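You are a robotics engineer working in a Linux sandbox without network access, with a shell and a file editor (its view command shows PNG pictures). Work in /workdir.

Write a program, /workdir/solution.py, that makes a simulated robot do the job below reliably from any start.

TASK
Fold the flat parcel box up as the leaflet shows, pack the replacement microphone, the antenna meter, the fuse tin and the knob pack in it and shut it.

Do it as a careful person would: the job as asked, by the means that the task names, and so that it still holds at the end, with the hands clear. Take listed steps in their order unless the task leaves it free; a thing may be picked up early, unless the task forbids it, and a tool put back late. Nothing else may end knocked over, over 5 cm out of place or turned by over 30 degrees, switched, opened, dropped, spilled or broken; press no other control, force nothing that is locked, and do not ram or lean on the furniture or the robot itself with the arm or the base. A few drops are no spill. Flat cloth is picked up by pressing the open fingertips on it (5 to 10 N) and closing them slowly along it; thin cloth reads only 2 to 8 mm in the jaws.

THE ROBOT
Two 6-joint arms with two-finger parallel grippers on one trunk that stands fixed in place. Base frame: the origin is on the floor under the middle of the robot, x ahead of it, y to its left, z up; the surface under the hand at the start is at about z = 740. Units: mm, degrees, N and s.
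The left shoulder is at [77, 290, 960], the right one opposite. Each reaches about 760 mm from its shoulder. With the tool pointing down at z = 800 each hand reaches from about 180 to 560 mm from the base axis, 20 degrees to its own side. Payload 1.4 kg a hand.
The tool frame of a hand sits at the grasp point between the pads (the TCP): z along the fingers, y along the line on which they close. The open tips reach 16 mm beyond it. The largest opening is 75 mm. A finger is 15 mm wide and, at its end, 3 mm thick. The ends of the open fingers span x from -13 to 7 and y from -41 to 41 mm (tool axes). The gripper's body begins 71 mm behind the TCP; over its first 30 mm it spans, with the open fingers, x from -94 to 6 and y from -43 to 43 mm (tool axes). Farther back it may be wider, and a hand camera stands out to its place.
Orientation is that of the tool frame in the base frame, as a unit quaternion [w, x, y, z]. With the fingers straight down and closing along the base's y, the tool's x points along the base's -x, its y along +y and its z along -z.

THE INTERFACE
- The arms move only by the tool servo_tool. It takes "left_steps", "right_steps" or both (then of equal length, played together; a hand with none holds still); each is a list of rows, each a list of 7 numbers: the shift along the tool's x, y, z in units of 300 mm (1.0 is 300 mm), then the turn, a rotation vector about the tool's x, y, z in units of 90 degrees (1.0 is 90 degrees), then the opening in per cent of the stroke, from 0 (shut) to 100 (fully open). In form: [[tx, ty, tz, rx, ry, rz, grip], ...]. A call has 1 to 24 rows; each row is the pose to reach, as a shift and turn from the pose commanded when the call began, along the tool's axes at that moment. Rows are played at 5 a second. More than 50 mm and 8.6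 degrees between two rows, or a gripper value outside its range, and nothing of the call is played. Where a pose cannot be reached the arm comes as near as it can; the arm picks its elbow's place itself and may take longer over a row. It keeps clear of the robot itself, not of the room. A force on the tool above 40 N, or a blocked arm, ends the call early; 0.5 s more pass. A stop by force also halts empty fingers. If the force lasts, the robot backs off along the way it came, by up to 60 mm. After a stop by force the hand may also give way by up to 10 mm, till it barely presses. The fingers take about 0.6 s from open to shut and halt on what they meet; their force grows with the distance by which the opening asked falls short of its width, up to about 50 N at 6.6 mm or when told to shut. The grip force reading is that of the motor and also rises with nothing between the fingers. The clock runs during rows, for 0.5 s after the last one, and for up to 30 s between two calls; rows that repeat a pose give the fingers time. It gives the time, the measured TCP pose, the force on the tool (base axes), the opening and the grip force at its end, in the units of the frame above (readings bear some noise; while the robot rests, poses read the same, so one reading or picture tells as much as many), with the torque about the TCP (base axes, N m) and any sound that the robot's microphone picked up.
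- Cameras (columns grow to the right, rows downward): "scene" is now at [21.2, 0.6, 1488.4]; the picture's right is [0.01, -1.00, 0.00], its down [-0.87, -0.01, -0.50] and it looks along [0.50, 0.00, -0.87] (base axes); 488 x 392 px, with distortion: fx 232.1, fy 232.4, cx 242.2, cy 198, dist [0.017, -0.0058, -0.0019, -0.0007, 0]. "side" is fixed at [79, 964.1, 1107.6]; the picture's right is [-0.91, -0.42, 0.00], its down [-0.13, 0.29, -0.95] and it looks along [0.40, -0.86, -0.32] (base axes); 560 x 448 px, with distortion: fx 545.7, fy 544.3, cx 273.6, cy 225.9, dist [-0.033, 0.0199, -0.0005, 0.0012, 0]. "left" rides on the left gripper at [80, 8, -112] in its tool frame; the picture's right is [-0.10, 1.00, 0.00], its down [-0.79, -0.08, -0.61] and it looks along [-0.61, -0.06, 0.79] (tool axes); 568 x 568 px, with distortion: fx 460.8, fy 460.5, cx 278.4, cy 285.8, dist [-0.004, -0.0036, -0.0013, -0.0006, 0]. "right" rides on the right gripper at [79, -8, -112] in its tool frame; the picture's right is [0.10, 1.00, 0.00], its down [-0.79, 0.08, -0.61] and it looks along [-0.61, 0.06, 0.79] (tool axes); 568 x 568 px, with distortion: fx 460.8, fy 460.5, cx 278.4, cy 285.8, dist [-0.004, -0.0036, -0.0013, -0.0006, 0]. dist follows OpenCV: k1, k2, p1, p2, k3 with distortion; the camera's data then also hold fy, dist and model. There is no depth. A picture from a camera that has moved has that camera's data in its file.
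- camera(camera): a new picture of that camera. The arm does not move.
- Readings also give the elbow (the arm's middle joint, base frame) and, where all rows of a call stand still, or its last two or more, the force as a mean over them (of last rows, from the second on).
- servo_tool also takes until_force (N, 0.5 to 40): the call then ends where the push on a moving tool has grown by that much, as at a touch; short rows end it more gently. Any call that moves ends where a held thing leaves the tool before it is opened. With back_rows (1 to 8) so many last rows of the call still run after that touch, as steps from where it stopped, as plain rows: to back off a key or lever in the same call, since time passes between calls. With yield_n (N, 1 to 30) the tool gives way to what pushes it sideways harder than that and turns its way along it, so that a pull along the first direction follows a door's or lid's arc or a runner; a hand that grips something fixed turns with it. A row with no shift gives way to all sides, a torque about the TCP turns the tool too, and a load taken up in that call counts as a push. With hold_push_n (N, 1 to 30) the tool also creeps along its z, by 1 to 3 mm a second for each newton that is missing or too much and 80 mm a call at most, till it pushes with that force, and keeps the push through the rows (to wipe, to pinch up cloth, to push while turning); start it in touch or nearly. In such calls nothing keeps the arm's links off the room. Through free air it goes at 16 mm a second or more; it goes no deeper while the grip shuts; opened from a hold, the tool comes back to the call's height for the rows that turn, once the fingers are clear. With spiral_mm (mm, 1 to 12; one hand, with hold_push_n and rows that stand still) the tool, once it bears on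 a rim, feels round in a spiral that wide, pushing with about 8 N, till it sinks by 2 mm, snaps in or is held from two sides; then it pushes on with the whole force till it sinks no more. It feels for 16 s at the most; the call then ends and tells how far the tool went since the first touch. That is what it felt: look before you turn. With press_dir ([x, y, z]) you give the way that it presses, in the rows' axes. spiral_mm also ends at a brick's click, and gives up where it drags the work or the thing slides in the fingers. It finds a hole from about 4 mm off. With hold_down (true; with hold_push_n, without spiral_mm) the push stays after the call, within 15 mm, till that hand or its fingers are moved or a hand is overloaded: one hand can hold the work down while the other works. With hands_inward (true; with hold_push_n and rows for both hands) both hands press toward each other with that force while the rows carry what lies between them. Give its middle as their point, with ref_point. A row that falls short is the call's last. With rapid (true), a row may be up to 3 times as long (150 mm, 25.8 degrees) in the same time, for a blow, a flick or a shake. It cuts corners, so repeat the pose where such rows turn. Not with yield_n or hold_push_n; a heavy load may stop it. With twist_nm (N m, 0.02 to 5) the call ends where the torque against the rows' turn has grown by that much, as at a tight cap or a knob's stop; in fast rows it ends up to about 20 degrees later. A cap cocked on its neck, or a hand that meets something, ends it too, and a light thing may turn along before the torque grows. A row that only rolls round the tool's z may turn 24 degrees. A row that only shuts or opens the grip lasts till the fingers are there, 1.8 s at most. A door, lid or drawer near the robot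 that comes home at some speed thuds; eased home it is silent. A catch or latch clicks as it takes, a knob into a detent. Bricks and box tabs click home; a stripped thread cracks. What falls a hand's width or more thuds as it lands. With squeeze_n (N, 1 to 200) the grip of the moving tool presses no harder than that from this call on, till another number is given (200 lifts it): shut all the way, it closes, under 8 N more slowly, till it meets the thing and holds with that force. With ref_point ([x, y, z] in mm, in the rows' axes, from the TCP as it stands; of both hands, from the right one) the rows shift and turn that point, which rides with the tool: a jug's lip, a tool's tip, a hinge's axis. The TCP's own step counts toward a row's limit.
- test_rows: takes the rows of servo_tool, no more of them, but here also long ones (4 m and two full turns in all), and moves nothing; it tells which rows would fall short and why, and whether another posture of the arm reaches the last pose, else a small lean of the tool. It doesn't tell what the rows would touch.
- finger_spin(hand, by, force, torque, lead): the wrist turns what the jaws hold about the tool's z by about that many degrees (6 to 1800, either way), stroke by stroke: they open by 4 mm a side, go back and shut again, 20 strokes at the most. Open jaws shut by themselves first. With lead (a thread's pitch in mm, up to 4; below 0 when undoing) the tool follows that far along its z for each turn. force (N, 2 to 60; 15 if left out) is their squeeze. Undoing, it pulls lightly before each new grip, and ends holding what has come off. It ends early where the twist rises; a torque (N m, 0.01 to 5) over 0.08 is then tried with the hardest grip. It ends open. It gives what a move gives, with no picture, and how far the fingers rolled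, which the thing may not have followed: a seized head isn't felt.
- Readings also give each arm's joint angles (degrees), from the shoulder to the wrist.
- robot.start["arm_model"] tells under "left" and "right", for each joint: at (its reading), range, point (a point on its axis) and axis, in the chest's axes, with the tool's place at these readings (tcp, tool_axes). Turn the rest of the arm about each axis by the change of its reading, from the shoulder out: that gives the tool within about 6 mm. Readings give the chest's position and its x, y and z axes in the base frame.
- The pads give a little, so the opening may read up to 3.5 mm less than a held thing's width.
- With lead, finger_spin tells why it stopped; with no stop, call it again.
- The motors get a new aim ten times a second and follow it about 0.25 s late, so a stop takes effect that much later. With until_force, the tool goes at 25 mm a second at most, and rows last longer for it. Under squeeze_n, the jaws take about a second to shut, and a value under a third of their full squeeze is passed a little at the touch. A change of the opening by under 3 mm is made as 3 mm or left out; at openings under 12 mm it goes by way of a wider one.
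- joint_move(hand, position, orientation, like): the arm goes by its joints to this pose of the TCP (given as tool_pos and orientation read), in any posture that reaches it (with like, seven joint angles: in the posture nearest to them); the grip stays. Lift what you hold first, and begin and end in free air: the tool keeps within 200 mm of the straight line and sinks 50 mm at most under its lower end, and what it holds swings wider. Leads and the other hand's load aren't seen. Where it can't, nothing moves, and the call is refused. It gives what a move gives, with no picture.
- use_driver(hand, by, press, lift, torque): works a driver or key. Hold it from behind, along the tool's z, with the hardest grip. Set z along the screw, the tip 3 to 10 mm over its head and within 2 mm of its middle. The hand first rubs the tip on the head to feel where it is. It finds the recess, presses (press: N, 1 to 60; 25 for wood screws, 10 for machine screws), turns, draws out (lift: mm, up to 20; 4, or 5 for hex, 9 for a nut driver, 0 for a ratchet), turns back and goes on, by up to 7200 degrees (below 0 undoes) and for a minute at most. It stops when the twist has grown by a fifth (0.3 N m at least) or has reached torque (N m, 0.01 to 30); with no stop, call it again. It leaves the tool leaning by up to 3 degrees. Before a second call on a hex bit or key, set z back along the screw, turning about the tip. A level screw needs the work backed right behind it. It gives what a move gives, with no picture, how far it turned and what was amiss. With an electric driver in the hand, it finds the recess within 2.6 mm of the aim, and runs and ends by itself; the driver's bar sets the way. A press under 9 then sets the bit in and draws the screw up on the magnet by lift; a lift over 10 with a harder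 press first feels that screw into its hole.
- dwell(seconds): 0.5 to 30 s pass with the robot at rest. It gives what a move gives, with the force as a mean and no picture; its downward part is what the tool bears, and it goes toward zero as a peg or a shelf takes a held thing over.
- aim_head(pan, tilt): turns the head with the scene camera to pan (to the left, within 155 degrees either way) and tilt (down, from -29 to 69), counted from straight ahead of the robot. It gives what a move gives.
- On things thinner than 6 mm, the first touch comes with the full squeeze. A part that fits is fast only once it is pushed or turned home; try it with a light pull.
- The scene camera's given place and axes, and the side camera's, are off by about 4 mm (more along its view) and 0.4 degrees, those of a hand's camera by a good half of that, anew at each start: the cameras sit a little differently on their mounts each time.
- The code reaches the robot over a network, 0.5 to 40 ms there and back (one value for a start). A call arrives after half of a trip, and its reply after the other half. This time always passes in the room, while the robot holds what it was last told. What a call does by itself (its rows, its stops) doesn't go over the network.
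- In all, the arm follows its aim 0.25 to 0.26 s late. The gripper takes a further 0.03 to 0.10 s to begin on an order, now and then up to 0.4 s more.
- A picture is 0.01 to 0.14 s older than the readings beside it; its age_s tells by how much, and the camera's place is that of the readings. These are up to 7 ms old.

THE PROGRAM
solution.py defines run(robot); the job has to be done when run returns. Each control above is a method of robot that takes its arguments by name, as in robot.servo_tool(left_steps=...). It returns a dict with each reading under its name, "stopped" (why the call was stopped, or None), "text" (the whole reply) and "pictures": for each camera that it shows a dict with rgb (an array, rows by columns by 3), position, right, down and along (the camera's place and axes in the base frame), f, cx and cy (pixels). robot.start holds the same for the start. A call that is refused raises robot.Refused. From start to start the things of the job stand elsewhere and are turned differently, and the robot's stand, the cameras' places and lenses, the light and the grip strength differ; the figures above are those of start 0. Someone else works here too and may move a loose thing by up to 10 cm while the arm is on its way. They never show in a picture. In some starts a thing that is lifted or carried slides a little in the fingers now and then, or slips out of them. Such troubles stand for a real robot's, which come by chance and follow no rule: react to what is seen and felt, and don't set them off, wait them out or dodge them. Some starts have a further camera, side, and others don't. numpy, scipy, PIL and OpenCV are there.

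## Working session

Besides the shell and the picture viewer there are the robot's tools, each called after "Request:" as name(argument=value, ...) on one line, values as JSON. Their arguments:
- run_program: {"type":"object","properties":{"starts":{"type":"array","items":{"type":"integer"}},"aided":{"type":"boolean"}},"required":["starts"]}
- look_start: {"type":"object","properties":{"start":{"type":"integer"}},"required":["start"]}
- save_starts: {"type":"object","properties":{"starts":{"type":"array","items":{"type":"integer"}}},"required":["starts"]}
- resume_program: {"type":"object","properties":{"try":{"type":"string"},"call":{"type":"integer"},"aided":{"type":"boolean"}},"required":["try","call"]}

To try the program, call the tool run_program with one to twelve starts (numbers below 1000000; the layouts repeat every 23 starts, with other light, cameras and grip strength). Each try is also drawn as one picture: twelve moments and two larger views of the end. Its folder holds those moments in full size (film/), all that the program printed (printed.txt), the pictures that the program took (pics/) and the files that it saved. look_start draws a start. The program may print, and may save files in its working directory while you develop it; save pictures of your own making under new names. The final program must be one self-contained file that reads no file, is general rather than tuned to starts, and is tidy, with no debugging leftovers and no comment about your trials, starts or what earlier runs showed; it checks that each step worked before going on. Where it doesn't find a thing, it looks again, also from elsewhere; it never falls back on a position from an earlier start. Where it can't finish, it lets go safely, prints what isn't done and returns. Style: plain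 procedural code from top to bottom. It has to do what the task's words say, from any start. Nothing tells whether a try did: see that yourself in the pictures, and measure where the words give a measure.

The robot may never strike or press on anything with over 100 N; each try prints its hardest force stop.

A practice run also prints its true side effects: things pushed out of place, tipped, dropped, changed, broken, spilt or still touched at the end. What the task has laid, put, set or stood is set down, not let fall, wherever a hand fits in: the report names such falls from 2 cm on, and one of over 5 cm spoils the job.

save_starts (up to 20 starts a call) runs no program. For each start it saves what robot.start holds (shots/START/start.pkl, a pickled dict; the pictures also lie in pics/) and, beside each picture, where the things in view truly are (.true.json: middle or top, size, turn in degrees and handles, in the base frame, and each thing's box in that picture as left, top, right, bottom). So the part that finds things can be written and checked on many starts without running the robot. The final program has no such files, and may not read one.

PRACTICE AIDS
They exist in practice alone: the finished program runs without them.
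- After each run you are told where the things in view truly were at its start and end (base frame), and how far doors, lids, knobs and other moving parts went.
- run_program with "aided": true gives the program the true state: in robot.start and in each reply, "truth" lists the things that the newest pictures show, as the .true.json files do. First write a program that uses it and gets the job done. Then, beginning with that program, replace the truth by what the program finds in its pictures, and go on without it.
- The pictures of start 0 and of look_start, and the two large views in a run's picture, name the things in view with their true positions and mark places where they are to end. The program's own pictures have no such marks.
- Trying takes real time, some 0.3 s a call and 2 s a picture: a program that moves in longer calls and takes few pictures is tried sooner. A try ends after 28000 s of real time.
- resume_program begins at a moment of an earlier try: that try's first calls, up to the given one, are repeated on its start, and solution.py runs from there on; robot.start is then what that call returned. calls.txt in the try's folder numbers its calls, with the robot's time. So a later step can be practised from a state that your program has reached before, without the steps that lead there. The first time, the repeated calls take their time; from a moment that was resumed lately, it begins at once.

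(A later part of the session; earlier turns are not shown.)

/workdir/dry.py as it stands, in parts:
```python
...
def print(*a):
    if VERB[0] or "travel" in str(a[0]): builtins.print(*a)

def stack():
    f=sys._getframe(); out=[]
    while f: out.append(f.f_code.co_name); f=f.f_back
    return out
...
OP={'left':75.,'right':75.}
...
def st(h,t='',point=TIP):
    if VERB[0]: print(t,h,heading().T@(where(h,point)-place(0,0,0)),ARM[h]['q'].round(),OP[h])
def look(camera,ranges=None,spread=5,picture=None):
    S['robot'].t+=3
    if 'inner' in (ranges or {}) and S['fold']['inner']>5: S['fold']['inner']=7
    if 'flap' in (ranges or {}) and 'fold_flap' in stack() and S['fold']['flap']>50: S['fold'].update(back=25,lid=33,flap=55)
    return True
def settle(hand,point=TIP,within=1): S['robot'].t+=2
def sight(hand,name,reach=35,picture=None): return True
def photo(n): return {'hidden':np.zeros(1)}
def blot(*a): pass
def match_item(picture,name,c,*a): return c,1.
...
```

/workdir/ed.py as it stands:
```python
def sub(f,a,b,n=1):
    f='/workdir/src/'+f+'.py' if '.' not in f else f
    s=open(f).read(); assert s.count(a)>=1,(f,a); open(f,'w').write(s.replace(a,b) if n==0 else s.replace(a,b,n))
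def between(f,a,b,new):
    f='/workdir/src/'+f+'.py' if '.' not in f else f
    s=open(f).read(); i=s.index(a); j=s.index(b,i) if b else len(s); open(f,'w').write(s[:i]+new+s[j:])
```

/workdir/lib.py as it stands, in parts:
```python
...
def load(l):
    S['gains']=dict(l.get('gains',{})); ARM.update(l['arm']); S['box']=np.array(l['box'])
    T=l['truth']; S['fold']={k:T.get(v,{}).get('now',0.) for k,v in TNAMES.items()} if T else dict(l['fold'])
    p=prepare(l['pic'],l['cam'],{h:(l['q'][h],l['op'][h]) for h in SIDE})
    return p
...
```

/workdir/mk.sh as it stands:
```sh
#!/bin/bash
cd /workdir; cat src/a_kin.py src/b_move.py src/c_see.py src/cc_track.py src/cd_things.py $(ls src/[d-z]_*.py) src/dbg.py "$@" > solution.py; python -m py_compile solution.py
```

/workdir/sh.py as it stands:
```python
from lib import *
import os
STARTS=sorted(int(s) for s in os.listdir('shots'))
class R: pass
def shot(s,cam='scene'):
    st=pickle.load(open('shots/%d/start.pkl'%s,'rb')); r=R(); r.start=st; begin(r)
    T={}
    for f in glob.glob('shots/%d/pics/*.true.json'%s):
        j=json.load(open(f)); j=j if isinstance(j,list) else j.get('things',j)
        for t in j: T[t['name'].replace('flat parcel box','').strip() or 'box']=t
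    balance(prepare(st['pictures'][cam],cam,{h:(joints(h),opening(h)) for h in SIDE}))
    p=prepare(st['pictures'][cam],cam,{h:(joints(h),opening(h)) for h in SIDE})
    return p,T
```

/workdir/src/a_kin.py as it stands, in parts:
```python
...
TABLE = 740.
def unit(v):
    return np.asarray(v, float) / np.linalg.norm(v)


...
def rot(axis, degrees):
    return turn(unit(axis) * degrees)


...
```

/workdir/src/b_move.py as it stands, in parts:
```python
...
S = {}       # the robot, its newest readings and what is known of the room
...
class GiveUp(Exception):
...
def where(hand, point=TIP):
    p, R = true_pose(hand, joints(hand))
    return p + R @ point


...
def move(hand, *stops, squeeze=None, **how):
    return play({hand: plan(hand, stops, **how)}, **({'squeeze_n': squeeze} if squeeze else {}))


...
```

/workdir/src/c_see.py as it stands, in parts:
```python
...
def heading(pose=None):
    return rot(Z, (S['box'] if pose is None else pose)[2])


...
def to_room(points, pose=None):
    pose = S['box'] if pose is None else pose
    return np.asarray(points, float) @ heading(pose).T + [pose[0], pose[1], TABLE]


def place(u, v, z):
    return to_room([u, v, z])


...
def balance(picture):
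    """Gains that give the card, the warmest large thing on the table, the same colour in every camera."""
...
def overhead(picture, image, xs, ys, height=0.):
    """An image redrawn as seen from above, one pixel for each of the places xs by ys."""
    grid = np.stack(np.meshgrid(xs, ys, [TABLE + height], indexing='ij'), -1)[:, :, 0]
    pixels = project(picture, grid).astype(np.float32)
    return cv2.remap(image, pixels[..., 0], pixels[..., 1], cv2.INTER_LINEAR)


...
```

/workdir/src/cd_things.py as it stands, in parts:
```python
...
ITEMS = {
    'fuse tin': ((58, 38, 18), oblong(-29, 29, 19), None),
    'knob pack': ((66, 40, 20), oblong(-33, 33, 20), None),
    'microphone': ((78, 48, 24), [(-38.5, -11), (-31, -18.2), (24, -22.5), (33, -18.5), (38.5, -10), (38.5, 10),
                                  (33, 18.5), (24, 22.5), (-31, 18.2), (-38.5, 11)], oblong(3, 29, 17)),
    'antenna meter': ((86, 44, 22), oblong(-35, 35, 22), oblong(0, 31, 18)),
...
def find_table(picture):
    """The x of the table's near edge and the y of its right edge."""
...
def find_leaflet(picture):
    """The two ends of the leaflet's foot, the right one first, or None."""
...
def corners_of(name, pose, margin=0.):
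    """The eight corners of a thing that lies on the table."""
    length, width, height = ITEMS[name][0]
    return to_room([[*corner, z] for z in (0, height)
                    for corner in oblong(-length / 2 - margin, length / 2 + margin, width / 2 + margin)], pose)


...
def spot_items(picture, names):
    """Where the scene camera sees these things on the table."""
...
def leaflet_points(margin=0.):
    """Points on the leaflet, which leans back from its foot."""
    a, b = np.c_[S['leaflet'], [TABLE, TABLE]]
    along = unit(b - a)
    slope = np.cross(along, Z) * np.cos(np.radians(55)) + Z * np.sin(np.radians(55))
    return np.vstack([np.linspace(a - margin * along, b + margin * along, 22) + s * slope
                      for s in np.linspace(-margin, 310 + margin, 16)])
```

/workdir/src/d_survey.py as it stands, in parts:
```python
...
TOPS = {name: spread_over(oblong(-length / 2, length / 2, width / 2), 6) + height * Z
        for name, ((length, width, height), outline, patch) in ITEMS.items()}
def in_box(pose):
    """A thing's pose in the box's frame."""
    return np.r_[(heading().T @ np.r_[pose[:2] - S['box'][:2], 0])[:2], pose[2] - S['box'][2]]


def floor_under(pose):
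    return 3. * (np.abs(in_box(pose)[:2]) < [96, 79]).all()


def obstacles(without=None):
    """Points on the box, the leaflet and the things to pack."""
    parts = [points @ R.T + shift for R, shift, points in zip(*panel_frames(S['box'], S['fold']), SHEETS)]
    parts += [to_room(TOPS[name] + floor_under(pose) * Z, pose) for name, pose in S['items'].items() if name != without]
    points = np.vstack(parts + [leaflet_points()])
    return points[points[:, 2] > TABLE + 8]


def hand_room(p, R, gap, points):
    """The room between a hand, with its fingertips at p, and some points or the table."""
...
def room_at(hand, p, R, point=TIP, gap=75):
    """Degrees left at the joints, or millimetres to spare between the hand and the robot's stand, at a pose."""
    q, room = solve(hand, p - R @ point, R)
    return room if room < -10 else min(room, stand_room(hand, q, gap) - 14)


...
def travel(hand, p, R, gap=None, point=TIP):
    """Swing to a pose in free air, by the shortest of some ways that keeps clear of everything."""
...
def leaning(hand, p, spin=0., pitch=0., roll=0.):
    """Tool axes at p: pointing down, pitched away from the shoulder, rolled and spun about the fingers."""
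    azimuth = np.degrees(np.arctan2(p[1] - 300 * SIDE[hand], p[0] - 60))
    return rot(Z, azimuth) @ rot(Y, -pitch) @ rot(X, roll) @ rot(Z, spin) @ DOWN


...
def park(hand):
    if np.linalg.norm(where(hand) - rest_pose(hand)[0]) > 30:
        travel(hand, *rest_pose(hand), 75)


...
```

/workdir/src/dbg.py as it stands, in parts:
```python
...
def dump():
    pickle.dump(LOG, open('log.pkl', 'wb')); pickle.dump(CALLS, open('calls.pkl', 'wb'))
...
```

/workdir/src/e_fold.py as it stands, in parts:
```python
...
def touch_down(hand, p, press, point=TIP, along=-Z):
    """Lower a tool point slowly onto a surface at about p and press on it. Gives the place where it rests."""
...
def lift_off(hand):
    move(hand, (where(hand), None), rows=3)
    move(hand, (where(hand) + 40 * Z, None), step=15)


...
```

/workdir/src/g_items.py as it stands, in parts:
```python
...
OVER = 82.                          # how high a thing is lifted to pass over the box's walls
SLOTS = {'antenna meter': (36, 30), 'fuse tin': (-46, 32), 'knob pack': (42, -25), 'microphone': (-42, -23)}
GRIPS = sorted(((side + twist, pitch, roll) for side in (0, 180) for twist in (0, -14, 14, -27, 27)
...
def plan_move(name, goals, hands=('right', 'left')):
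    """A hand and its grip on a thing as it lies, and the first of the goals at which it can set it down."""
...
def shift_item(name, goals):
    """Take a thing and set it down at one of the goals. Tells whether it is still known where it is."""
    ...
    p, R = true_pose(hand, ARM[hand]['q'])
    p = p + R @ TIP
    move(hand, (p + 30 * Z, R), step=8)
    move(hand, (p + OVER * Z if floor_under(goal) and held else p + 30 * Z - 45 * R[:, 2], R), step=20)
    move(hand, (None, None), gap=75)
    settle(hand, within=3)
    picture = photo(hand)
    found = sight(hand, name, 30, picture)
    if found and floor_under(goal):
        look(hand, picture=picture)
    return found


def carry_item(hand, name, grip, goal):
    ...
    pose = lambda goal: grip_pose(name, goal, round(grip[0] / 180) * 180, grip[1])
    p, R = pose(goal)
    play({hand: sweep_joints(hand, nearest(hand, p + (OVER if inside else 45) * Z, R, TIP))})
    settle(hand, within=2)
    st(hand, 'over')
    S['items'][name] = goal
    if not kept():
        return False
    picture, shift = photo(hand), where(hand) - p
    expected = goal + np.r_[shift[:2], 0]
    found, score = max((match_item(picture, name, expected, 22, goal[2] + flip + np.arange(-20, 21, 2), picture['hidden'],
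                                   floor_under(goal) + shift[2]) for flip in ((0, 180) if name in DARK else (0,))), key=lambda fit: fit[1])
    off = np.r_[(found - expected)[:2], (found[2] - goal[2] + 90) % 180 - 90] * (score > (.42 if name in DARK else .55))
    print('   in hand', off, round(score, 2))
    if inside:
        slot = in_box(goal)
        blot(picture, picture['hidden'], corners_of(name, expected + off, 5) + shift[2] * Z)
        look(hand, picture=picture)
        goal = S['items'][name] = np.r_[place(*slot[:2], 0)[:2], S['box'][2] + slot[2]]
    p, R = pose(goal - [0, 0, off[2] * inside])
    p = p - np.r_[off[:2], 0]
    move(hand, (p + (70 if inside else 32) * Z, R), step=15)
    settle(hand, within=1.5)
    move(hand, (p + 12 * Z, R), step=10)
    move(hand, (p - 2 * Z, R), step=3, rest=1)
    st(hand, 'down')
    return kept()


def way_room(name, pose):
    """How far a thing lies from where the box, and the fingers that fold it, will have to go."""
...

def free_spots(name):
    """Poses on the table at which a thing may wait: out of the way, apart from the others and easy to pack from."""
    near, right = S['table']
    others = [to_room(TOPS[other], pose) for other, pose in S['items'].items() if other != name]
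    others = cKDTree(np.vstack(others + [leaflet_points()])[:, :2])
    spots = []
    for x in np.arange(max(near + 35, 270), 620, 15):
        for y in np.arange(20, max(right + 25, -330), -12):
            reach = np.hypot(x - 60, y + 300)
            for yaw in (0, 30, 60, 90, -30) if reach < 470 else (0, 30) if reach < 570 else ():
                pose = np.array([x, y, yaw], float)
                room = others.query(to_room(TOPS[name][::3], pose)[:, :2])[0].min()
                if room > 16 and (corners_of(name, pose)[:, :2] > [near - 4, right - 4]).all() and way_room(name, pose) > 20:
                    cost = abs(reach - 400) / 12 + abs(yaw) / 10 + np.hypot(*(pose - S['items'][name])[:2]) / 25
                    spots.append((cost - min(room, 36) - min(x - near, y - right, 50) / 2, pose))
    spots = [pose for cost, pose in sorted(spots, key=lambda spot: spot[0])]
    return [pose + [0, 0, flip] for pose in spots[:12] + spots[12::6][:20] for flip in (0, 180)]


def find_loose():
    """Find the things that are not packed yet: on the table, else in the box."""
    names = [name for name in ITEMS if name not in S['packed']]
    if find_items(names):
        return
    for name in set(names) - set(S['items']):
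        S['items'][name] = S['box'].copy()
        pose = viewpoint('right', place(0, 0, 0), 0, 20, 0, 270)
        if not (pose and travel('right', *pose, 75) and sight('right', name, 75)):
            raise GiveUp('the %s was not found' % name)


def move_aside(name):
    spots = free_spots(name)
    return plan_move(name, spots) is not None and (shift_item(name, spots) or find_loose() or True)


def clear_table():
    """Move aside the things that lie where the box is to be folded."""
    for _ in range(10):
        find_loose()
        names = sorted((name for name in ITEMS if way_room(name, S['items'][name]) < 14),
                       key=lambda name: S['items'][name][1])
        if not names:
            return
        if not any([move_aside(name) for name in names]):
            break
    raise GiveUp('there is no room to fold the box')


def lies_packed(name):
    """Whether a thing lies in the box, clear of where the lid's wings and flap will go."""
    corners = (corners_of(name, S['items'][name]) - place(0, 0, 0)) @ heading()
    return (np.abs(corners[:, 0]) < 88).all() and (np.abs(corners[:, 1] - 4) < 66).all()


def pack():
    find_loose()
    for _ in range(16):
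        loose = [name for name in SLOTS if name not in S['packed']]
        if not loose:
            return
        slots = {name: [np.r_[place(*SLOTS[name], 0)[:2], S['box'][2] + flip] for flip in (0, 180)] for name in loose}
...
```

View /workdir/v/a.png

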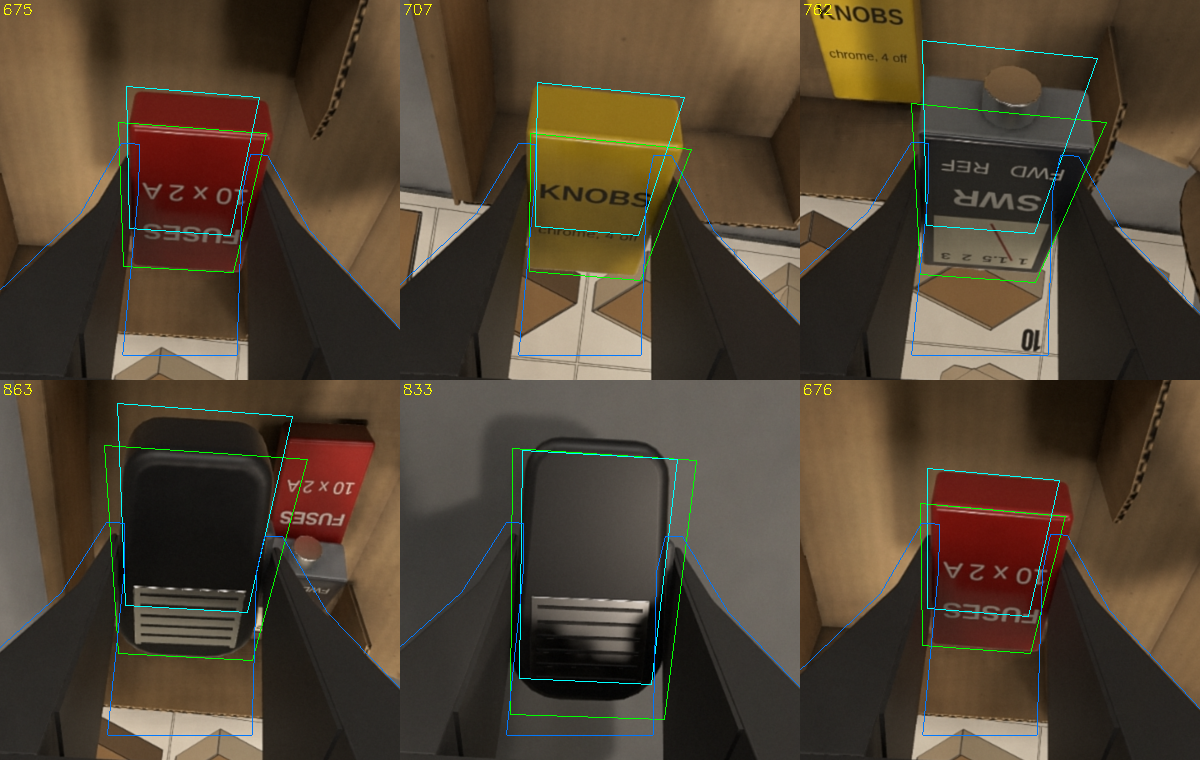

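```bash
cd /workdir && cat dall.sh; cat dry.py | head -70
```

```text
#!/bin/bash
cd /workdir; (python dry.py 0 1 2 3 4 5 6 7 8 9 10 11 > v/d1.txt 2>&1 & python dry.py 12 13 14 15 16 17 18 19 20 21 22 > v/d2.txt 2>&1; wait); cat v/d1.txt v/d2.txt
exec(open("/workdir/lib.py").read())
import inspect as _insp, builtins, traceback, os
TN={'replacement microphone':'microphone','antenna meter':'antenna meter','fuse tin':'fuse tin','knob pack':'knob pack'}
def layout(i):
    f='v/lay%d.pkl'%i
    if os.path.exists(f): return pickle.load(open(f,'rb'))
    s=pickle.load(open(f'shots/{i}/start.pkl','rb'))
    class R: start=s
    begin(R)
    p=prepare(s['pictures']['scene'],'scene',{h:(joints(h),opening(h)) for h in SIDE})
    T={}
    for cam in ('side','left','right','scene'):
        if os.path.exists(f'shots/{i}/pics/000_{cam}.true.json'): T.update({t['name']:t for t in json.load(open(f'shots/{i}/pics/000_{cam}.true.json'))['things']})
    b=T['flat parcel box']; S['box']=np.r_[b['centre'][:2],b['yaw']]
    L=T.get('box leaflet')
    s.pop('pictures')
    d=dict(start=s,box=S['box'],table=find_table(p),L=L,items={n:np.r_[T[k]['centre'][:2],T[k]['yaw']+90] for k,n in TN.items()},seen=find_leaflet(p))
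    pickle.dump(d,open(f,'wb')); return d
STAT={}; VERB=[0]
def print(*a):
    if VERB[0] or "travel" in str(a[0]): builtins.print(*a)

def stack():
    f=sys._getframe(); out=[]
    while f: out.append(f.f_code.co_name); f=f.f_back
    return out
TOP=('learn_arms','clear_table','slide_blank','pinch_side','sweep_side','hold_down','fold_ear','pinch_up','roll_front','carry_box','raise_lid','fold_wing','fold_flap','pack','shut_lid','fold_front','park')
def tag():
    s=stack(); t=[n for n in s if n in TOP]
    return (t[-1] if t and t[-1] in ('slide_blank','raise_lid','clear_table','pack') else t[0] if t else 'other')+('.t' if 'travel' in s else '')
def note(key,v):
    d=STAT.setdefault(tag(),{}); d[key]=min(d.get(key,999),v)
class Fake:
    class Refused(Exception): pass
    def __init__(s,start): s.start=start; s.t=0; s.n=0
    def servo_tool(s,**a):
        s.t+=.5+.2*max(len(v) for k,v in a.items() if 'steps' in k); s.n+=1
        return dict(stopped=None,t=s.t,heard='click, click' if 'touch_down' in stack() else '')
    def dwell(s,seconds): s.t+=seconds; return dict(stopped=None,t=s.t)
    def aim_head(s,**a): return {}
OP={'left':75.,'right':75.}
_motors=motors
def motors(h): return ARM[h]['q'] if 'q' in ARM.get(h,{}) and S.get('dry') else _motors(h)
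def joints(h): return motors(h)
def opening(h): return OP[h]
_play=play; _nearest=nearest
def nearest(hand,p,R,point):
    S['eased']=0; r=solve(hand,p-R@point,R)[1]
    try: return _nearest(hand,p,R,point)
    finally:
        if 'inspect' not in stack(): note('joint',r); note('-eased',-S['eased'])
def play(plans,**o):
    st_=stack()
    for h,rows in plans.items():
        g=rows[-1][1]*.75
        if g>0: OP[h]=g
        elif OP[h]>0 and not S.get('held'+h):
            fr=sys._getframe()
            while fr and fr.f_code.co_name not in ('grab','shift_item','pinch_up','roll_front','take_side'): fr=fr.f_back
            if fr is None or 'travel' in st_: OP[h]=0.
            elif fr.f_code.co_name=='take_side': OP[h]=2.8
            elif fr.f_code.co_name=='pinch_up': OP[h]=fr.f_locals['width']
            elif fr.f_code.co_name=='roll_front': OP[h]=9. if 'lean' in fr.f_locals and 'angle' in fr.f_locals and fr.f_locals['angle']>150 else 0.
            else: OP[h]=fr.f_locals['width']
        S['held'+h]=g==0
        if S.get('leaflet') is not None:
            pts=leaflet_points(); its=[to_room(TOPS[n]+floor_under(q)*Z,q) for n,q in S['items'].items()]
            for row in rows[::2]+rows[-1:]:
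                p,R=true_pose(h,row[2]); p=p+R@TIP
                m,r=balls(h,row[2],OP[h]); note('leaf',(cKDTree(pts).query(m)[0]-r).min())
```

```bash
cd /workdir && cat > e7.py <<'EOF'
from ed import *
sub('g_items',"SLOTS = {'antenna meter': (36, 30), 'fuse tin': (-46, 32), 'knob pack': (42, -25), 'microphone': (-42, -23)}","SLOTS = {'antenna meter': (38, 30), 'fuse tin': (-51, 32), 'knob pack': (46, -25), 'microphone': (-41, -23)}")
sub('g_items',"    if found and floor_under(goal):\n","    if found and held and floor_under(goal):\n")
between('g_items',"    picture, shift = photo(hand), where(hand) - p","    move(hand, (p + (70 if inside","""    if inside:
        slot, picture = in_box(goal), photo(hand)
        blot(picture, picture['hidden'], corners_of(name, goal, 8) + (where(hand) - p)[2] * Z)
        look(hand, picture=picture)
        S['items'][name] = np.r_[place(*slot[:2], 0)[:2], S['box'][2] + slot[2]]
        p, R = pose(S['items'][name])
""")
sub('g_items',"move(hand, (p - 2 * Z, R), step=3, rest=1)","move(hand, (p + Z, R), step=3, rest=1)")
between('g_items',"def lies_packed(",None,'''def lies_packed(name, neatly):
    """Whether a thing lies in the box, clear of where the lid's wings and flap will go and, if asked, in its slot."""
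    corners, (u, v, yaw) = (corners_of(name, S['items'][name]) - place(0, 0, 0)) @ heading(), in_box(S['items'][name])
    if neatly and (np.abs([u - SLOTS[name][0], v - SLOTS[name][1], (yaw + 90) % 180 - 90]) > (8, 8, 12)).any():
        return False
    return (np.abs(corners[:, 0]) < 89).all() and (np.abs(corners[:, 1] - 4) < 67).all()


def pack():
    find_loose()
    tries = dict.fromkeys(SLOTS, 0)
    for _ in range(20):
        loose = sorted((name for name in SLOTS if name not in S['packed']), key=lambda name: -floor_under(S['items'][name]))
        if not loose:
            park('right')
            strays = spot_items(photo('scene'), list(ITEMS))
            if not strays:
                return
            S['items'].update(strays)
            S['packed'] -= set(strays)
            continue
        slots = {name: [np.r_[place(*SLOTS[name], 0)[:2], S['box'][2] + flip] for flip in (0, 180)] for name in loose}
        name = next((name for name in loose if plan_move(name, slots[name], ('right',))), None)
        if name is None:
            if not any(move_aside(name) for name in loose):
                break
        elif not shift_item(name, slots[name]):
            find_loose()
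        for name in [name for name in loose if floor_under(S['items'][name])]:
            tries[name] += 1
            if lies_packed(name, tries[name] < 3 and plan_move(name, slots[name], ('right',))):
                S['packed'].add(name)
    raise GiveUp('not all the things could be packed')
''')
EOF
python e7.py; sed -n 70,140p dry.py
```

```text
                m,r=balls(h,row[2],OP[h]); note('leaf',(cKDTree(pts).query(m)[0]-r).min())
                hull=(HULL[HULL[:,2]<0]-TIP)@R.T+p; note('table',hull[:,2].min()-TABLE); note('stand',stand_room(h,row[0],OP[h]))
                if its and 'shift_item' not in st_: note('items',hand_room(p,R,OP[h],np.vstack(its)) if hull[:,2].min()<TABLE+80 or p[2]<TABLE+60 else 60)
                if 'travel' in st_ and S.get('deep'): note('box',(cKDTree(obstacles()).query(m)[0]-r).min())
    S['room']=999
    try: return _play(plans,**o)
    finally: note('arms',S['room'])
def st(h,t='',point=TIP):
    if VERB[0]: print(t,h,heading().T@(where(h,point)-place(0,0,0)),ARM[h]['q'].round(),OP[h])
def look(camera,ranges=None,spread=5,picture=None):
    S['robot'].t+=3
    if 'inner' in (ranges or {}) and S['fold']['inner']>5: S['fold']['inner']=7
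    if 'flap' in (ranges or {}) and 'fold_flap' in stack() and S['fold']['flap']>50: S['fold'].update(back=25,lid=33,flap=55)
    return True
def settle(hand,point=TIP,within=1): S['robot'].t+=2
def sight(hand,name,reach=35,picture=None): return True
def photo(n): return {'hidden':np.zeros(1)}
def blot(*a): pass
def match_item(picture,name,c,*a): return c,1.
def find_items(names):
    for h in SIDE: park(h)
    for n in names: S['items'].setdefault(n,LAY['items'][n])
    return True
def survey():
    play({hand: sweep_joints(hand, nearest(hand, *rest_pose(hand), TIP), 75) for hand in SIDE})
    S['box']=LAY['box'].copy(); x=max(to_room(np.c_[BLANK,0*BLANK[:,0]])[:,0].max()+25,555)
    S.update(table=LAY['table'],leaflet=LAY.get('leaflet',np.array([[x,S['box'][1]-130],[x,S['box'][1]+290]])),pan=15)
def start_dry(i):
    global LAY
    S.clear(); ARM.clear(); LAY=layout(i); S.clear(); ARM.clear(); STAT.clear(); OP.update(left=75.,right=75.)
    begin(Fake(LAY['start'])); S['dry']=1
LIM={'joint':0,'-eased':-.1,'leaf':25,'table':12,'stand':16,'items':1,'arms':13,'box':8}
def report(lim=LIM):
    return ' | '.join(t+' '+' '.join('%s=%d'%(k,v) for k,v in d.items() if v<lim[k]) for t,d in STAT.items() if any(v<lim[k] for k,v in d.items()))
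def snap(): return pickle.dumps(({k:v for k,v in S.items()},ARM,OP))
def back(s):
    a,b,c=pickle.loads(s); S.clear(); S.update(a); ARM.update(b); OP.update(c); STAT.clear()
def dry(i,steps=None,quiet=True):
    start_dry(i); t=time.time(); msg=''
    try:
        for f in steps or [f for f,_ in STEPS]: f()
    except GiveUp as e: msg='GIVEUP %s in %s'%(e,[x.name for x in traceback.extract_tb(e.__traceback__)][1:6])
    builtins.print(i,'t=%d calls=%d cpu=%d'%(S['robot'].t,S['robot'].n,time.time()-t),msg,report())
if __name__=='__main__':
    for i in map(int,sys.argv[1:]): dry(i)
```

```bash
cd /workdir && cat > e8.py <<'EOF'
from ed import *
between('g_items',"def lies_packed(","def pack(",'''def lies_packed(name):
    """Whether a thing lies in the box, clear of where the lid's wings and flap will go."""
    corners = (corners_of(name, S['items'][name]) - place(0, 0, 0)) @ heading()
    return (np.abs(corners[:, 0]) < 89).all() and (np.abs(corners[:, 1] - 4) < 67).all()


def lies_neatly(name):
    u, v, yaw = in_box(S['items'][name]) - [*SLOTS[name], 0]
    return max(abs(u), abs(v)) < 8 and abs((yaw + 90) % 180 - 90) < 12


''')
sub('g_items',"if lies_packed(name, tries[name] < 3 and plan_move(name, slots[name], ('right',))):","if lies_packed(name) and (lies_neatly(name) or tries[name] > 2 or not plan_move(name, slots[name], ('right',))):")
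sub('dry.py',"def match_item(","def spot_items(*a): return {}\ndef match_item(")
sub('dry.py',"heard='click, click' if 'touch_down' in stack() else ''","heard='click, click' if 'seat_front' in stack() else ''")
sub('dry.py',"    if 'inner' in (ranges or {})","    if 'front' in (ranges or {}):\n        S['lifts']=S.get('lifts',0)+1; S['fold']['front']=9.*(S['lifts']>1)\n    if 'inner' in (ranges or {})")
sub('dry.py',"'roll_front','take_side')","'roll_front','take_side','seat_front')")
sub('dry.py',"            elif fr.f_code.co_name=='take_side'","            elif fr.f_code.co_name=='seat_front': OP[h]=9.\n            elif fr.f_code.co_name=='take_side'")
EOF
python e8.py; cat > t40.py <<'EOF'
from sh import *
for i in range(23):
    res=[]
    for s in STARTS:
        if s%23==i:
            p,T=shot(s); b=T['box']; S['box']=np.r_[b['centre'][:2],b['yaw']]
            res.append((overhead(p,p['hidden'],np.arange(200,700,10.),np.arange(S['box'][1]-600,S['box'][1]-300,10.)).mean(),find_table(p)))
    d=pickle.load(open('v/lay%d.pkl'%i,'rb')); h,t=min(res); print(i,np.round(d['table']),np.round(t),round(h,2),d['box'],end=' ; ')
    if h<.15: d['table']=t
    for run in glob.glob('runs/04[02]_start%d'%i):
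        l=pickle.load(open(run+'/log.pkl','rb'))[0]; l['box']=d['box']; p=load(l); balance(p); l['gains']=S['gains']; p=load(l); d['table']=find_table(p); d['leaflet']=find_leaflet(p)
    pickle.dump(d,open('v/lay%d.pkl'%i,'wb'))
EOF
python t40.py | cut -c1-1500; time ./dall.sh | cut -c1-330
```

```text
0 [ 252. -252.] [ 252. -278.] 0.33 [438. 183.  30.] ; 1 [ 256. -367.] [ 256. -329.] 0.0 [451. 212.   4.] ; 2 [ 301. -196.] [ 190. -446.] 0.34 [496. 167.   7.] ; 3 [ 262. -269.] [ 256. -279.] 0.0 [463. 265.  30.] ; 4 [ 212. -264.] [ 212. -331.] 0.28 [407. 180. -13.] ; 5 [ 261. -378.] [ 261. -382.] 0.0 [450. 123.   3.] ; 6 [ 213. -206.] [ 252. -273.] 0.34 [345. 142.  35.] ; 7 [ 206. -224.] [ 206. -267.] 0.4 [440. 136.   7.] ; 8 [ 311. -226.] [ 296. -233.] 0.0 [482. 272.   7.] ; 9 [ 191. -291.] [ 194. -379.] 0.35 [395.  96.   1.] ; 10 [ 255. -249.] [ 252. -340.] 0.26 [393. 198.  11.] ; 11 [ 197. -140.] [ 209. -222.] 0.0 [356. 226.   2.] ; 12 [ 208. -324.] [ 271. -364.] 0.46 [361. 144.   7.] ; 13 [ 261. -174.] [ 261. -178.] 0.0 [429. 348.  17.] ; 14 [ 302. -186.] [ 302. -187.] 0.0 [488. 291.  19.] ; 15 [ 300. -275.] [ 300. -276.] 0.0 [435. 202.  20.] ; 16 [ 252. -399.] [ 264. -379.] 0.45 [411. 192. -37.] ; 17 [ 260. -226.] [ 257. -227.] 0.0 [407. 230. -30.] ; 18 [ 301. -177.] [ 295. -184.] 0.0 [472. 345. -17.] ; 19 [ 196. -289.] [ 202. -368.] 0.31 [337. 122.  -5.] ; 20 [ 311. -237.] [ 293. -229.] 0.0 [494. 261. -17.] ; 21 [ 210. -227.] [ 210. -228.] 0.0 [363. 289.  24.] ; 22 [ 293. -225.] [ 302. -187.] 0.0 [443. 285.   8.] ; 
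0 t=1115 calls=420 cpu=9  pack stand=15
1 t=1104 calls=418 cpu=9  
2 t=1108 calls=415 cpu=9  slide_blank -eased=0
3 t=1155 calls=439 cpu=9  
4 t=1061 calls=400 cpu=8  
5 t=1108 calls=415 cpu=8  slide_blank -eased=0
6 t=1132 calls=432 cpu=9  
7 t=1112 calls=420 cpu=8  
8 t=1086 calls=411 cpu=8  pack stand=15
9 t=1109 calls=419 cpu=9  sweep_side.t leaf=23 | sweep_side leaf=0 | pinch_up.t leaf=20 | pinch_up leaf=-6 | hold_down stand=10
10 t=1078 calls=403 cpu=7  pinch_up leaf=19
11 t=1162 calls=449 cpu=9  pinch_up stand=15 | hold_down stand=10
12 t=1068 calls=401 cpu=8  
13 t=1146 calls=438 cpu=9  
14 t=1059 calls=397 cpu=11 GIVEUP not all the things could be packed in ['pack'] slide_blank -eased=0
15 t=1140 calls=434 cpu=10  clear_table leaf=17
16 t=1101 calls=417 cpu=8  
17 t=1130 calls=433 cpu=9  pack.t stand=11
18 t=1186 calls=454 cpu=9  
19 t=1065 calls=401 cpu=7  pinch_up stand=15 | hold_down stand=10
20 t=1170 calls=446 cpu=9  slide_blank -eased=0
21 t=1141 calls=435 cpu=8  slide_blank stand=11 | pack stand=15
22 t=1158 calls=446 cpu=10  
real	1m48.193s
user	3m27.487s
sys	0m0.188s
```

```bash
cd /workdir && cat > e9.py <<'EOF'
from ed import *
between('g_items',"def free_spots(","def find_loose(",'''def lies_free(name, pose, others, room):
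    """Whether a thing at this pose would lie on the table with this much room to the others."""
    on_table = (corners_of(name, pose)[:, :2] > np.subtract(S['table'], 4)).all()
    return on_table and others.query(to_room(TOPS[name][::3], pose)[:, :2])[0].min() > room


def free_spots(name):
    """Poses on the table at which a thing may wait: out of the way, apart from the others and easy to pack from."""
    near, right = S['table']
    others = [to_room(TOPS[other], pose) for other, pose in S['items'].items() if other != name]
    others = cKDTree(np.vstack(others + [leaflet_points()])[:, :2])
    spots = []
    for x in np.arange(max(near + 35, 270), 620, 15):
        for y in np.arange(20, max(right + 25, -330), -12):
            reach = np.hypot(x - 60, y + 300)
            for yaw in (0, 30, 60, 90, -30) if reach < 470 else (0, 30) if reach < 570 else ():
                pose = np.array([x, y, yaw], float)
                if lies_free(name, pose, others, 16) and way_room(name, pose) > 20:
                    room = others.query(to_room(TOPS[name][::3], pose)[:, :2])[0].min()
                    cost = abs(reach - 400) / 12 + abs(yaw) / 10 + np.hypot(*(pose - S['items'][name])[:2]) / 25
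                    spots.append((cost - min(room, 36) - min(x - near, y - right, 50) / 2, pose))
    spots = [pose for cost, pose in sorted(spots, key=lambda spot: spot[0])]
    return [pose + [0, 0, flip] for pose in spots[:12] + spots[12::6][:20] for flip in (0, 180)]


def drag_item(name):
    """Press the shut fingertips on a thing that cannot be taken where it lies and draw it to a better place."""
    hand, points = 'right', obstacles(name)
    top = lambda: to_room(ITEMS[name][0][2] * Z, S['items'][name])
    others = cKDTree(points[points[:, 2] < TABLE + 70, :2])
    toward = unit(np.r_[np.subtract((440, -170), top()[:2]), 0])
    shifts = [length * rot(Z, angle) @ toward for length in (90, 50) for angle in (0, -25, 25, -50, 50, -75, 75)]
    shifts = [shift for shift in shifts if all(
        lies_free(name, S['items'][name] + share * shift, others, 8 * share) for share in (.3, .6, 1))]
    axes = [leaning(hand, top(), spin, pitch) for pitch in (15, 25, 35, 42, 50, 0, -15) for spin in (90, -90, 0)]
    axes = [R for R in axes for shift in shifts[:1] if all(
        room_at(hand, p, R) > 5 and hand_room(p, R, 0, points) > 4 for p in (top(), top() + 50 * Z, top() + shift))]
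    if floor_under(S['items'][name]) or not axes:
        return False
    park('left')
    travel(hand, top() + 50 * Z, axes[0], 0)
    settle(hand, within=3)
    if sight(hand, name):
        move(hand, (top() + 14 * Z, None), step=15)
        settle(hand, within=2)
        p = touch_down(hand, top(), 5)
        st(hand, 'drag')
        move(hand, (p + shifts[0], None), step=5, force=2 * unit(shifts[0]) - 5 * Z)
        st(hand, 'dragged')
        lift_off(hand)
        S['items'][name] = S['items'][name] + shifts[0]
    find_loose()
    return True


''')
between('g_items',"def move_aside(","def clear_table(",'''def move_aside(name):
    """Take a thing to a free spot. Tells whether there was a way to try."""
    spots = free_spots(name)
    if plan_move(name, spots) is None:
        return False
    if not shift_item(name, spots):
        find_loose()
    return True


''')
sub('g_items',"        if not any([move_aside(name) for name in names]):","        if not any([move_aside(name) for name in names]) and not any(drag_item(name) for name in names):")
sub('g_items',"            if not any(move_aside(name) for name in loose):","            if not any(move_aside(name) for name in loose) and not any(drag_item(name) for name in loose):")
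EOF
python e9.py; python dry.py 14 | cut -c1-300; ./mk.sh; mkdir -p old/src_0920; cp src/* old/src_0920/
```

```text
14 t=1212 calls=471 cpu=11  slide_blank -eased=0 | pack items=-1
```

Request:
run_program(starts=[0,1,2,3,5,6,12,14,16,18,19,21], aided=true)

```text
start 0: the program ran to its end; ended at 962 s after 660 calls; force stops 0; side effects: pz box is still touched; picture: runs/053_start0/film.png
truly, at the start (base frame, mm): flat parcel box middle [438.0, 183.0, 741.0], turned 30.0 degrees; replacement microphone middle [305.0, -108.0, 752.0], turned 149.0 degrees; flat parcel box inside top [437.0, 184.0, 743.0], turned 30.0 degrees; antenna meter middle [409.0, -63.0, 751.0], turned -72.0 degrees; fuse tin middle [589.0, -46.0, 749.0], turned -28.0 degrees; knob pack middle [613.0, -221.0, 750.0], turned -177.0 degrees; flat parcel box left front ear middle [381.0, 28.0, 741.0], turned to -0.0 degrees (shut 90.0, open 0.0); flat parcel box left side middle [328.0, 119.0, 741.0], turned to 0.0 degrees (shut 90.0, open 0.0); flat parcel box left back ear middle [275.0, 210.0, 741.0], turned to 0.0 degrees (shut 90.0, open 0.0); flat parcel box back wall middle [383.0, 278.0, 741.0], turned to -0.0 degrees (shut 90.0, open 0.0); flat parcel box front wall middle [493.0, 88.0, 741.0], turned to -0.0 degrees (shut 90.0, open 0.0); flat parcel box inner wall middle [527.0, 29.0, 741.0], turned to -0.0 degrees (shut 90.0, open 0.0); flat parcel box left lid wing middle [229.0, 313.0, 741.0], turned to 0.0 degrees (shut 90.0, open 0.0); flat parcel box wall top middle [510.0, 58.0, 741.0], turned to -0.0 degrees (shut 90.0, open 0.0); flat parcel box lid middle [331.0, 368.0, 741.0], turned to -0.0 degrees (shut 90.0, open 0.0); flat parcel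 box right side middle [548.0, 246.0, 741.0], turned to -0.0 degrees (shut 90.0, open 0.0)
truly, at the end (base frame, mm): flat parcel box middle [403.0, 174.0, 741.0], turned 1.0 degrees; replacement microphone middle [305.0, -108.0, 752.0], turned 149.0 degrees; flat parcel box inside top [403.0, 176.0, 743.0], turned 1.0 degrees; antenna meter middle [432.0, -110.0, 751.0], turned -91.0 degrees; fuse tin middle [589.0, -46.0, 749.0], turned -28.0 degrees; knob pack middle [613.0, -221.0, 750.0], turned -177.0 degrees; flat parcel box back wall middle [402.0, 284.0, 742.0], turned to 0.2 degrees (shut 90.0, open 0.0); flat parcel box left back ear middle [332.0, 251.0, 774.0], turned to 87.3 degrees (shut 90.0, open 0.0); flat parcel box right back ear middle [472.0, 252.0, 774.0], turned to 87.3 degrees (shut 90.0, open 0.0); flat parcel box inner wall middle [404.0, 39.0, 790.0], turned to 61.8 degrees (shut 90.0, open 0.0); flat parcel box left front ear middle [334.0, 97.0, 774.0], turned to 87.5 degrees (shut 90.0, open 0.0); flat parcel box front wall middle [404.0, 66.0, 749.0], turned to 14.1 degrees (shut 90.0, open 0.0); flat parcel box left side middle [304.0, 173.0, 772.0], turned to 85.1 degrees (shut 90.0, open 0.0); flat parcel box wall top middle [404.0, 34.0, 759.0], turned to 28.6 degrees (shut 90.0, open 0.0); flat parcel box right side middle [502.0, 175.0, 772.0], turned to 85.4 degrees (shut 90.0, open 0.0); flat parcel box right front ear middle [473.0, 98.0, 774.0], turned to 87.6 degrees (shut 90.0, open 0.0)
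truly, parts that move: flat parcel box left front ear turns from 90 (shut) to 0 (open) degrees: -0 at the start, -13.2 to 151.5 on the way, 87.5 at the end; flat parcel box left side turns from 90 (shut) to 0 (open) degrees: 0 at the start, 0 to 142.5 on the way, 85.1 at the end; flat parcel box left back ear turns from 90 (shut) to 0 (open) degrees: 0 at the start, -13.4 to 152 on the way, 87.3 at the end; flat parcel box back wall turns from 90 (shut) to 0 (open) degrees: -0 at the start, -1.9 to 0.3 on the way, 0.2 at the end; flat parcel box front wall turns from 90 (shut) to 0 (open) degrees: -0 at the start, -1.1 to 92.5 on the way, 14.1 at the end; flat parcel box inner wall turns from 90 (shut) to 0 (open) degrees: -0 at the start, -1 to 120.9 on the way, 61.8 at the end; flat parcel box left lid wing turns from 90 (shut) to 0 (open) degrees: 0 at the start, 0 to 0 on the way, 0 at the end; flat parcel box wall top turns from 90 (shut) to 0 (open) degrees: -0 at the start, -1.4 to 66.3 on the way, 28.6 at the end
FAILED in fold_front: GiveUp('the tabs of the front wall did not click home') t 961.7 calls 660

start 1: the program ran to its end; ended at 1166 s after 739 calls; force stops 0; side effects: pz box front is still touched; pz box inner is still touched; picture: runs/053_start1/film.png
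truly, at the start (base frame, mm): flat parcel box middle [451.0, 212.0, 741.0], turned 4.0 degrees; replacement microphone middle [436.0, -262.0, 752.0], turned 78.0 degrees; flat parcel box inside top [451.0, 214.0, 743.0], turned 4.0 degrees; antenna meter middle [297.0, -62.0, 751.0], turned -165.0 degrees; fuse tin middle [442.0, -186.0, 749.0], turned -76.0 degrees; knob pack middle [541.0, -87.0, 750.0], turned 36.0 degrees; flat parcel box left front ear middle [332.0, 99.0, 741.0], turned to -0.0 degrees (shut 90.0, open 0.0); flat parcel box left side middle [324.0, 204.0, 741.0], turned to 0.0 degrees (shut 90.0, open 0.0); flat parcel box front wall middle [459.0, 103.0, 741.0], turned to -0.0 degrees (shut 90.0, open 0.0); flat parcel box wall top middle [461.0, 69.0, 741.0], turned to -0.0 degrees (shut 90.0, open 0.0); flat parcel box inner wall middle [463.0, 36.0, 741.0], turned to -0.0 degrees (shut 90.0, open 0.0); flat parcel box left back ear middle [317.0, 309.0, 741.0], turned to 0.0 degrees (shut 90.0, open 0.0); flat parcel box back wall middle [444.0, 322.0, 741.0], turned to -0.0 degrees (shut 90.0, open 0.0); flat parcel box right front ear middle [585.0, 116.0, 741.0], turned to -0.0 degrees (shut 90.0, open 0.0); flat parcel box right side middle [578.0, 221.0, 741.0], turned to -0.0 degrees (shut 90.0, open 0.0); flat parcel box left lid wing middle [321.0, 422.0, 741.0], turned to 0.0 degrees (shut 90.0, open 0.0)
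truly, at the end (base frame, mm): flat parcel box middle [397.0, 72.0, 741.0], turned 26.0 degrees; replacement microphone middle [436.0, -262.0, 752.0], turned 78.0 degrees; flat parcel box inside top [396.0, 74.0, 743.0], turned 26.0 degrees; antenna meter middle [393.0, -99.0, 751.0], turned 91.0 degrees; fuse tin middle [442.0, -186.0, 749.0], turned -76.0 degrees; knob pack middle [541.0, -87.0, 750.0], turned 36.0 degrees; flat parcel box wall top middle [430.0, 5.0, 803.0], turned to 81.7 degrees (shut 90.0, open 0.0); flat parcel box inner wall middle [428.0, 7.0, 773.0], turned to 98.7 degrees (shut 90.0, open 0.0); flat parcel box front wall middle [431.0, 1.0, 772.0], turned to 90.1 degrees (shut 90.0, open 0.0); flat parcel box left front ear middle [369.0, -25.0, 772.0], turned to 89.7 degrees (shut 90.0, open 0.0); flat parcel box right front ear middle [491.0, 34.0, 773.0], turned to 89.7 degrees (shut 90.0, open 0.0); flat parcel box lid flap middle [312.0, 247.0, 941.0], turned to -3.1 degrees (shut 90.0, open 0.0); flat parcel box right lid wing middle [419.0, 232.0, 862.0], turned to 95.1 degrees (shut 90.0, open 0.0); flat parcel box left side middle [309.0, 30.0, 772.0], turned to 89.0 degrees (shut 90.0, open 0.0); flat parcel box right side middle [484.0, 115.0, 772.0], turned to 88.9 degrees (shut 90.0, open 0.0); flat parcel box lid middle [329.0, 211.0, 850.0], turned to 25.5 degrees (shut 90.0, open 0.0)
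truly, parts that move: flat parcel box left front ear turns from 90 (shut) to 0 (open) degrees: -0 at the start, -18.3 to 151.2 on the way, 89.7 at the end; flat parcel box left side turns from 90 (shut) to 0 (open) degrees: 0 at the start, 0 to 144.5 on the way, 89 at the end; flat parcel box front wall turns from 90 (shut) to 0 (open) degrees: -0 at the start, -1.3 to 91.5 on the way, 90.1 at the end; flat parcel box wall top turns from 90 (shut) to 0 (open) degrees: -0 at the start, -0.3 to 97 on the way, 81.7 at the end; flat parcel box inner wall turns from 90 (shut) to 0 (open) degrees: -0 at the start, -1.6 to 109 on the way, 98.7 at the end; flat parcel box left back ear turns from 90 (shut) to 0 (open) degrees: 0 at the start, -18.6 to 151.7 on the way, 87.5 at the end; flat parcel box back wall turns from 90 (shut) to 0 (open) degrees: -0 at the start, -1.6 to 43.9 on the way, 42.4 at the end; flat parcel box right front ear turns from 90 (shut) to 0 (open) degrees: -0 at the start, -17.6 to 151.5 on the way, 89.7 at the end
FAILED in fold_lid: GiveUp('the far wing does not stay in') t 1163.2 calls 739

start 2: the program ran to its end; ended at 841 s after 570 calls; force stops 0; side effects: pz box is still touched; picture: runs/053_start2/film.png
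truly, at the start (base frame, mm): flat parcel box middle [496.0, 167.0, 741.0], turned 7.0 degrees; replacement microphone middle [370.0, -126.0, 752.0], turned 67.0 degrees; flat parcel box inside top [496.0, 169.0, 743.0], turned 7.0 degrees; antenna meter middle [444.0, -260.0, 751.0], turned -22.0 degrees; fuse tin middle [599.0, -144.0, 749.0], turned 44.0 degrees; knob pack middle [346.0, -238.0, 750.0], turned 154.0 degrees; flat parcel box left front ear middle [382.0, 48.0, 741.0], turned to -0.0 degrees (shut 90.0, open 0.0); flat parcel box left side middle [370.0, 152.0, 741.0], turned to 0.0 degrees (shut 90.0, open 0.0); flat parcel box left back ear middle [357.0, 257.0, 741.0], turned to 0.0 degrees (shut 90.0, open 0.0); flat parcel box front wall middle [509.0, 58.0, 741.0], turned to -0.0 degrees (shut 90.0, open 0.0); flat parcel box wall top middle [513.0, 25.0, 741.0], turned to -0.0 degrees (shut 90.0, open 0.0); flat parcel box inner wall middle [517.0, -8.0, 741.0], turned to -0.0 degrees (shut 90.0, open 0.0); flat parcel box back wall middle [483.0, 276.0, 741.0], turned to -0.0 degrees (shut 90.0, open 0.0); flat parcel box left lid wing middle [356.0, 370.0, 741.0], turned to 0.0 degrees (shut 90.0, open 0.0); flat parcel box lid middle [470.0, 380.0, 741.0], turned to 0.0 degrees (shut 90.0, open 0.0); flat parcel box right front ear middle [635.0, 78.0, 741.0], turned to -0.0 degrees (shut 90.0, open 0.0)
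truly, at the end (base frame, mm): flat parcel box middle [399.0, 177.0, 741.0], turned -1.0 degrees; replacement microphone middle [370.0, -126.0, 752.0], turned 67.0 degrees; flat parcel box inside top [399.0, 179.0, 743.0], turned -1.0 degrees; antenna meter middle [444.0, -260.0, 751.0], turned -22.0 degrees; fuse tin middle [599.0, -144.0, 749.0], turned 44.0 degrees; knob pack middle [346.0, -238.0, 750.0], turned 154.0 degrees; flat parcel box back wall middle [400.0, 287.0, 742.0], turned to 0.2 degrees (shut 90.0, open 0.0); flat parcel box inner wall middle [398.0, 61.0, 798.0], turned to 1.6 degrees (shut 90.0, open 0.0); flat parcel box left back ear middle [308.0, 256.0, 784.0], turned to 86.9 degrees (shut 90.0, open 0.0); flat parcel box wall top middle [398.0, 44.0, 769.0], turned to 95.0 degrees (shut 90.0, open 0.0); flat parcel box right back ear middle [492.0, 254.0, 784.0], turned to 87.5 degrees (shut 90.0, open 0.0); flat parcel box front wall middle [398.0, 70.0, 754.0], turned to 23.5 degrees (shut 90.0, open 0.0); flat parcel box left front ear middle [306.0, 106.0, 784.0], turned to 96.4 degrees (shut 90.0, open 0.0); flat parcel box left side middle [284.0, 179.0, 766.0], turned to 52.1 degrees (shut 90.0, open 0.0); flat parcel box right front ear middle [490.0, 104.0, 784.0], turned to 96.5 degrees (shut 90.0, open 0.0); flat parcel box right side middle [514.0, 176.0, 766.0], turned to 52.3 degrees (shut 90.0, open 0.0)
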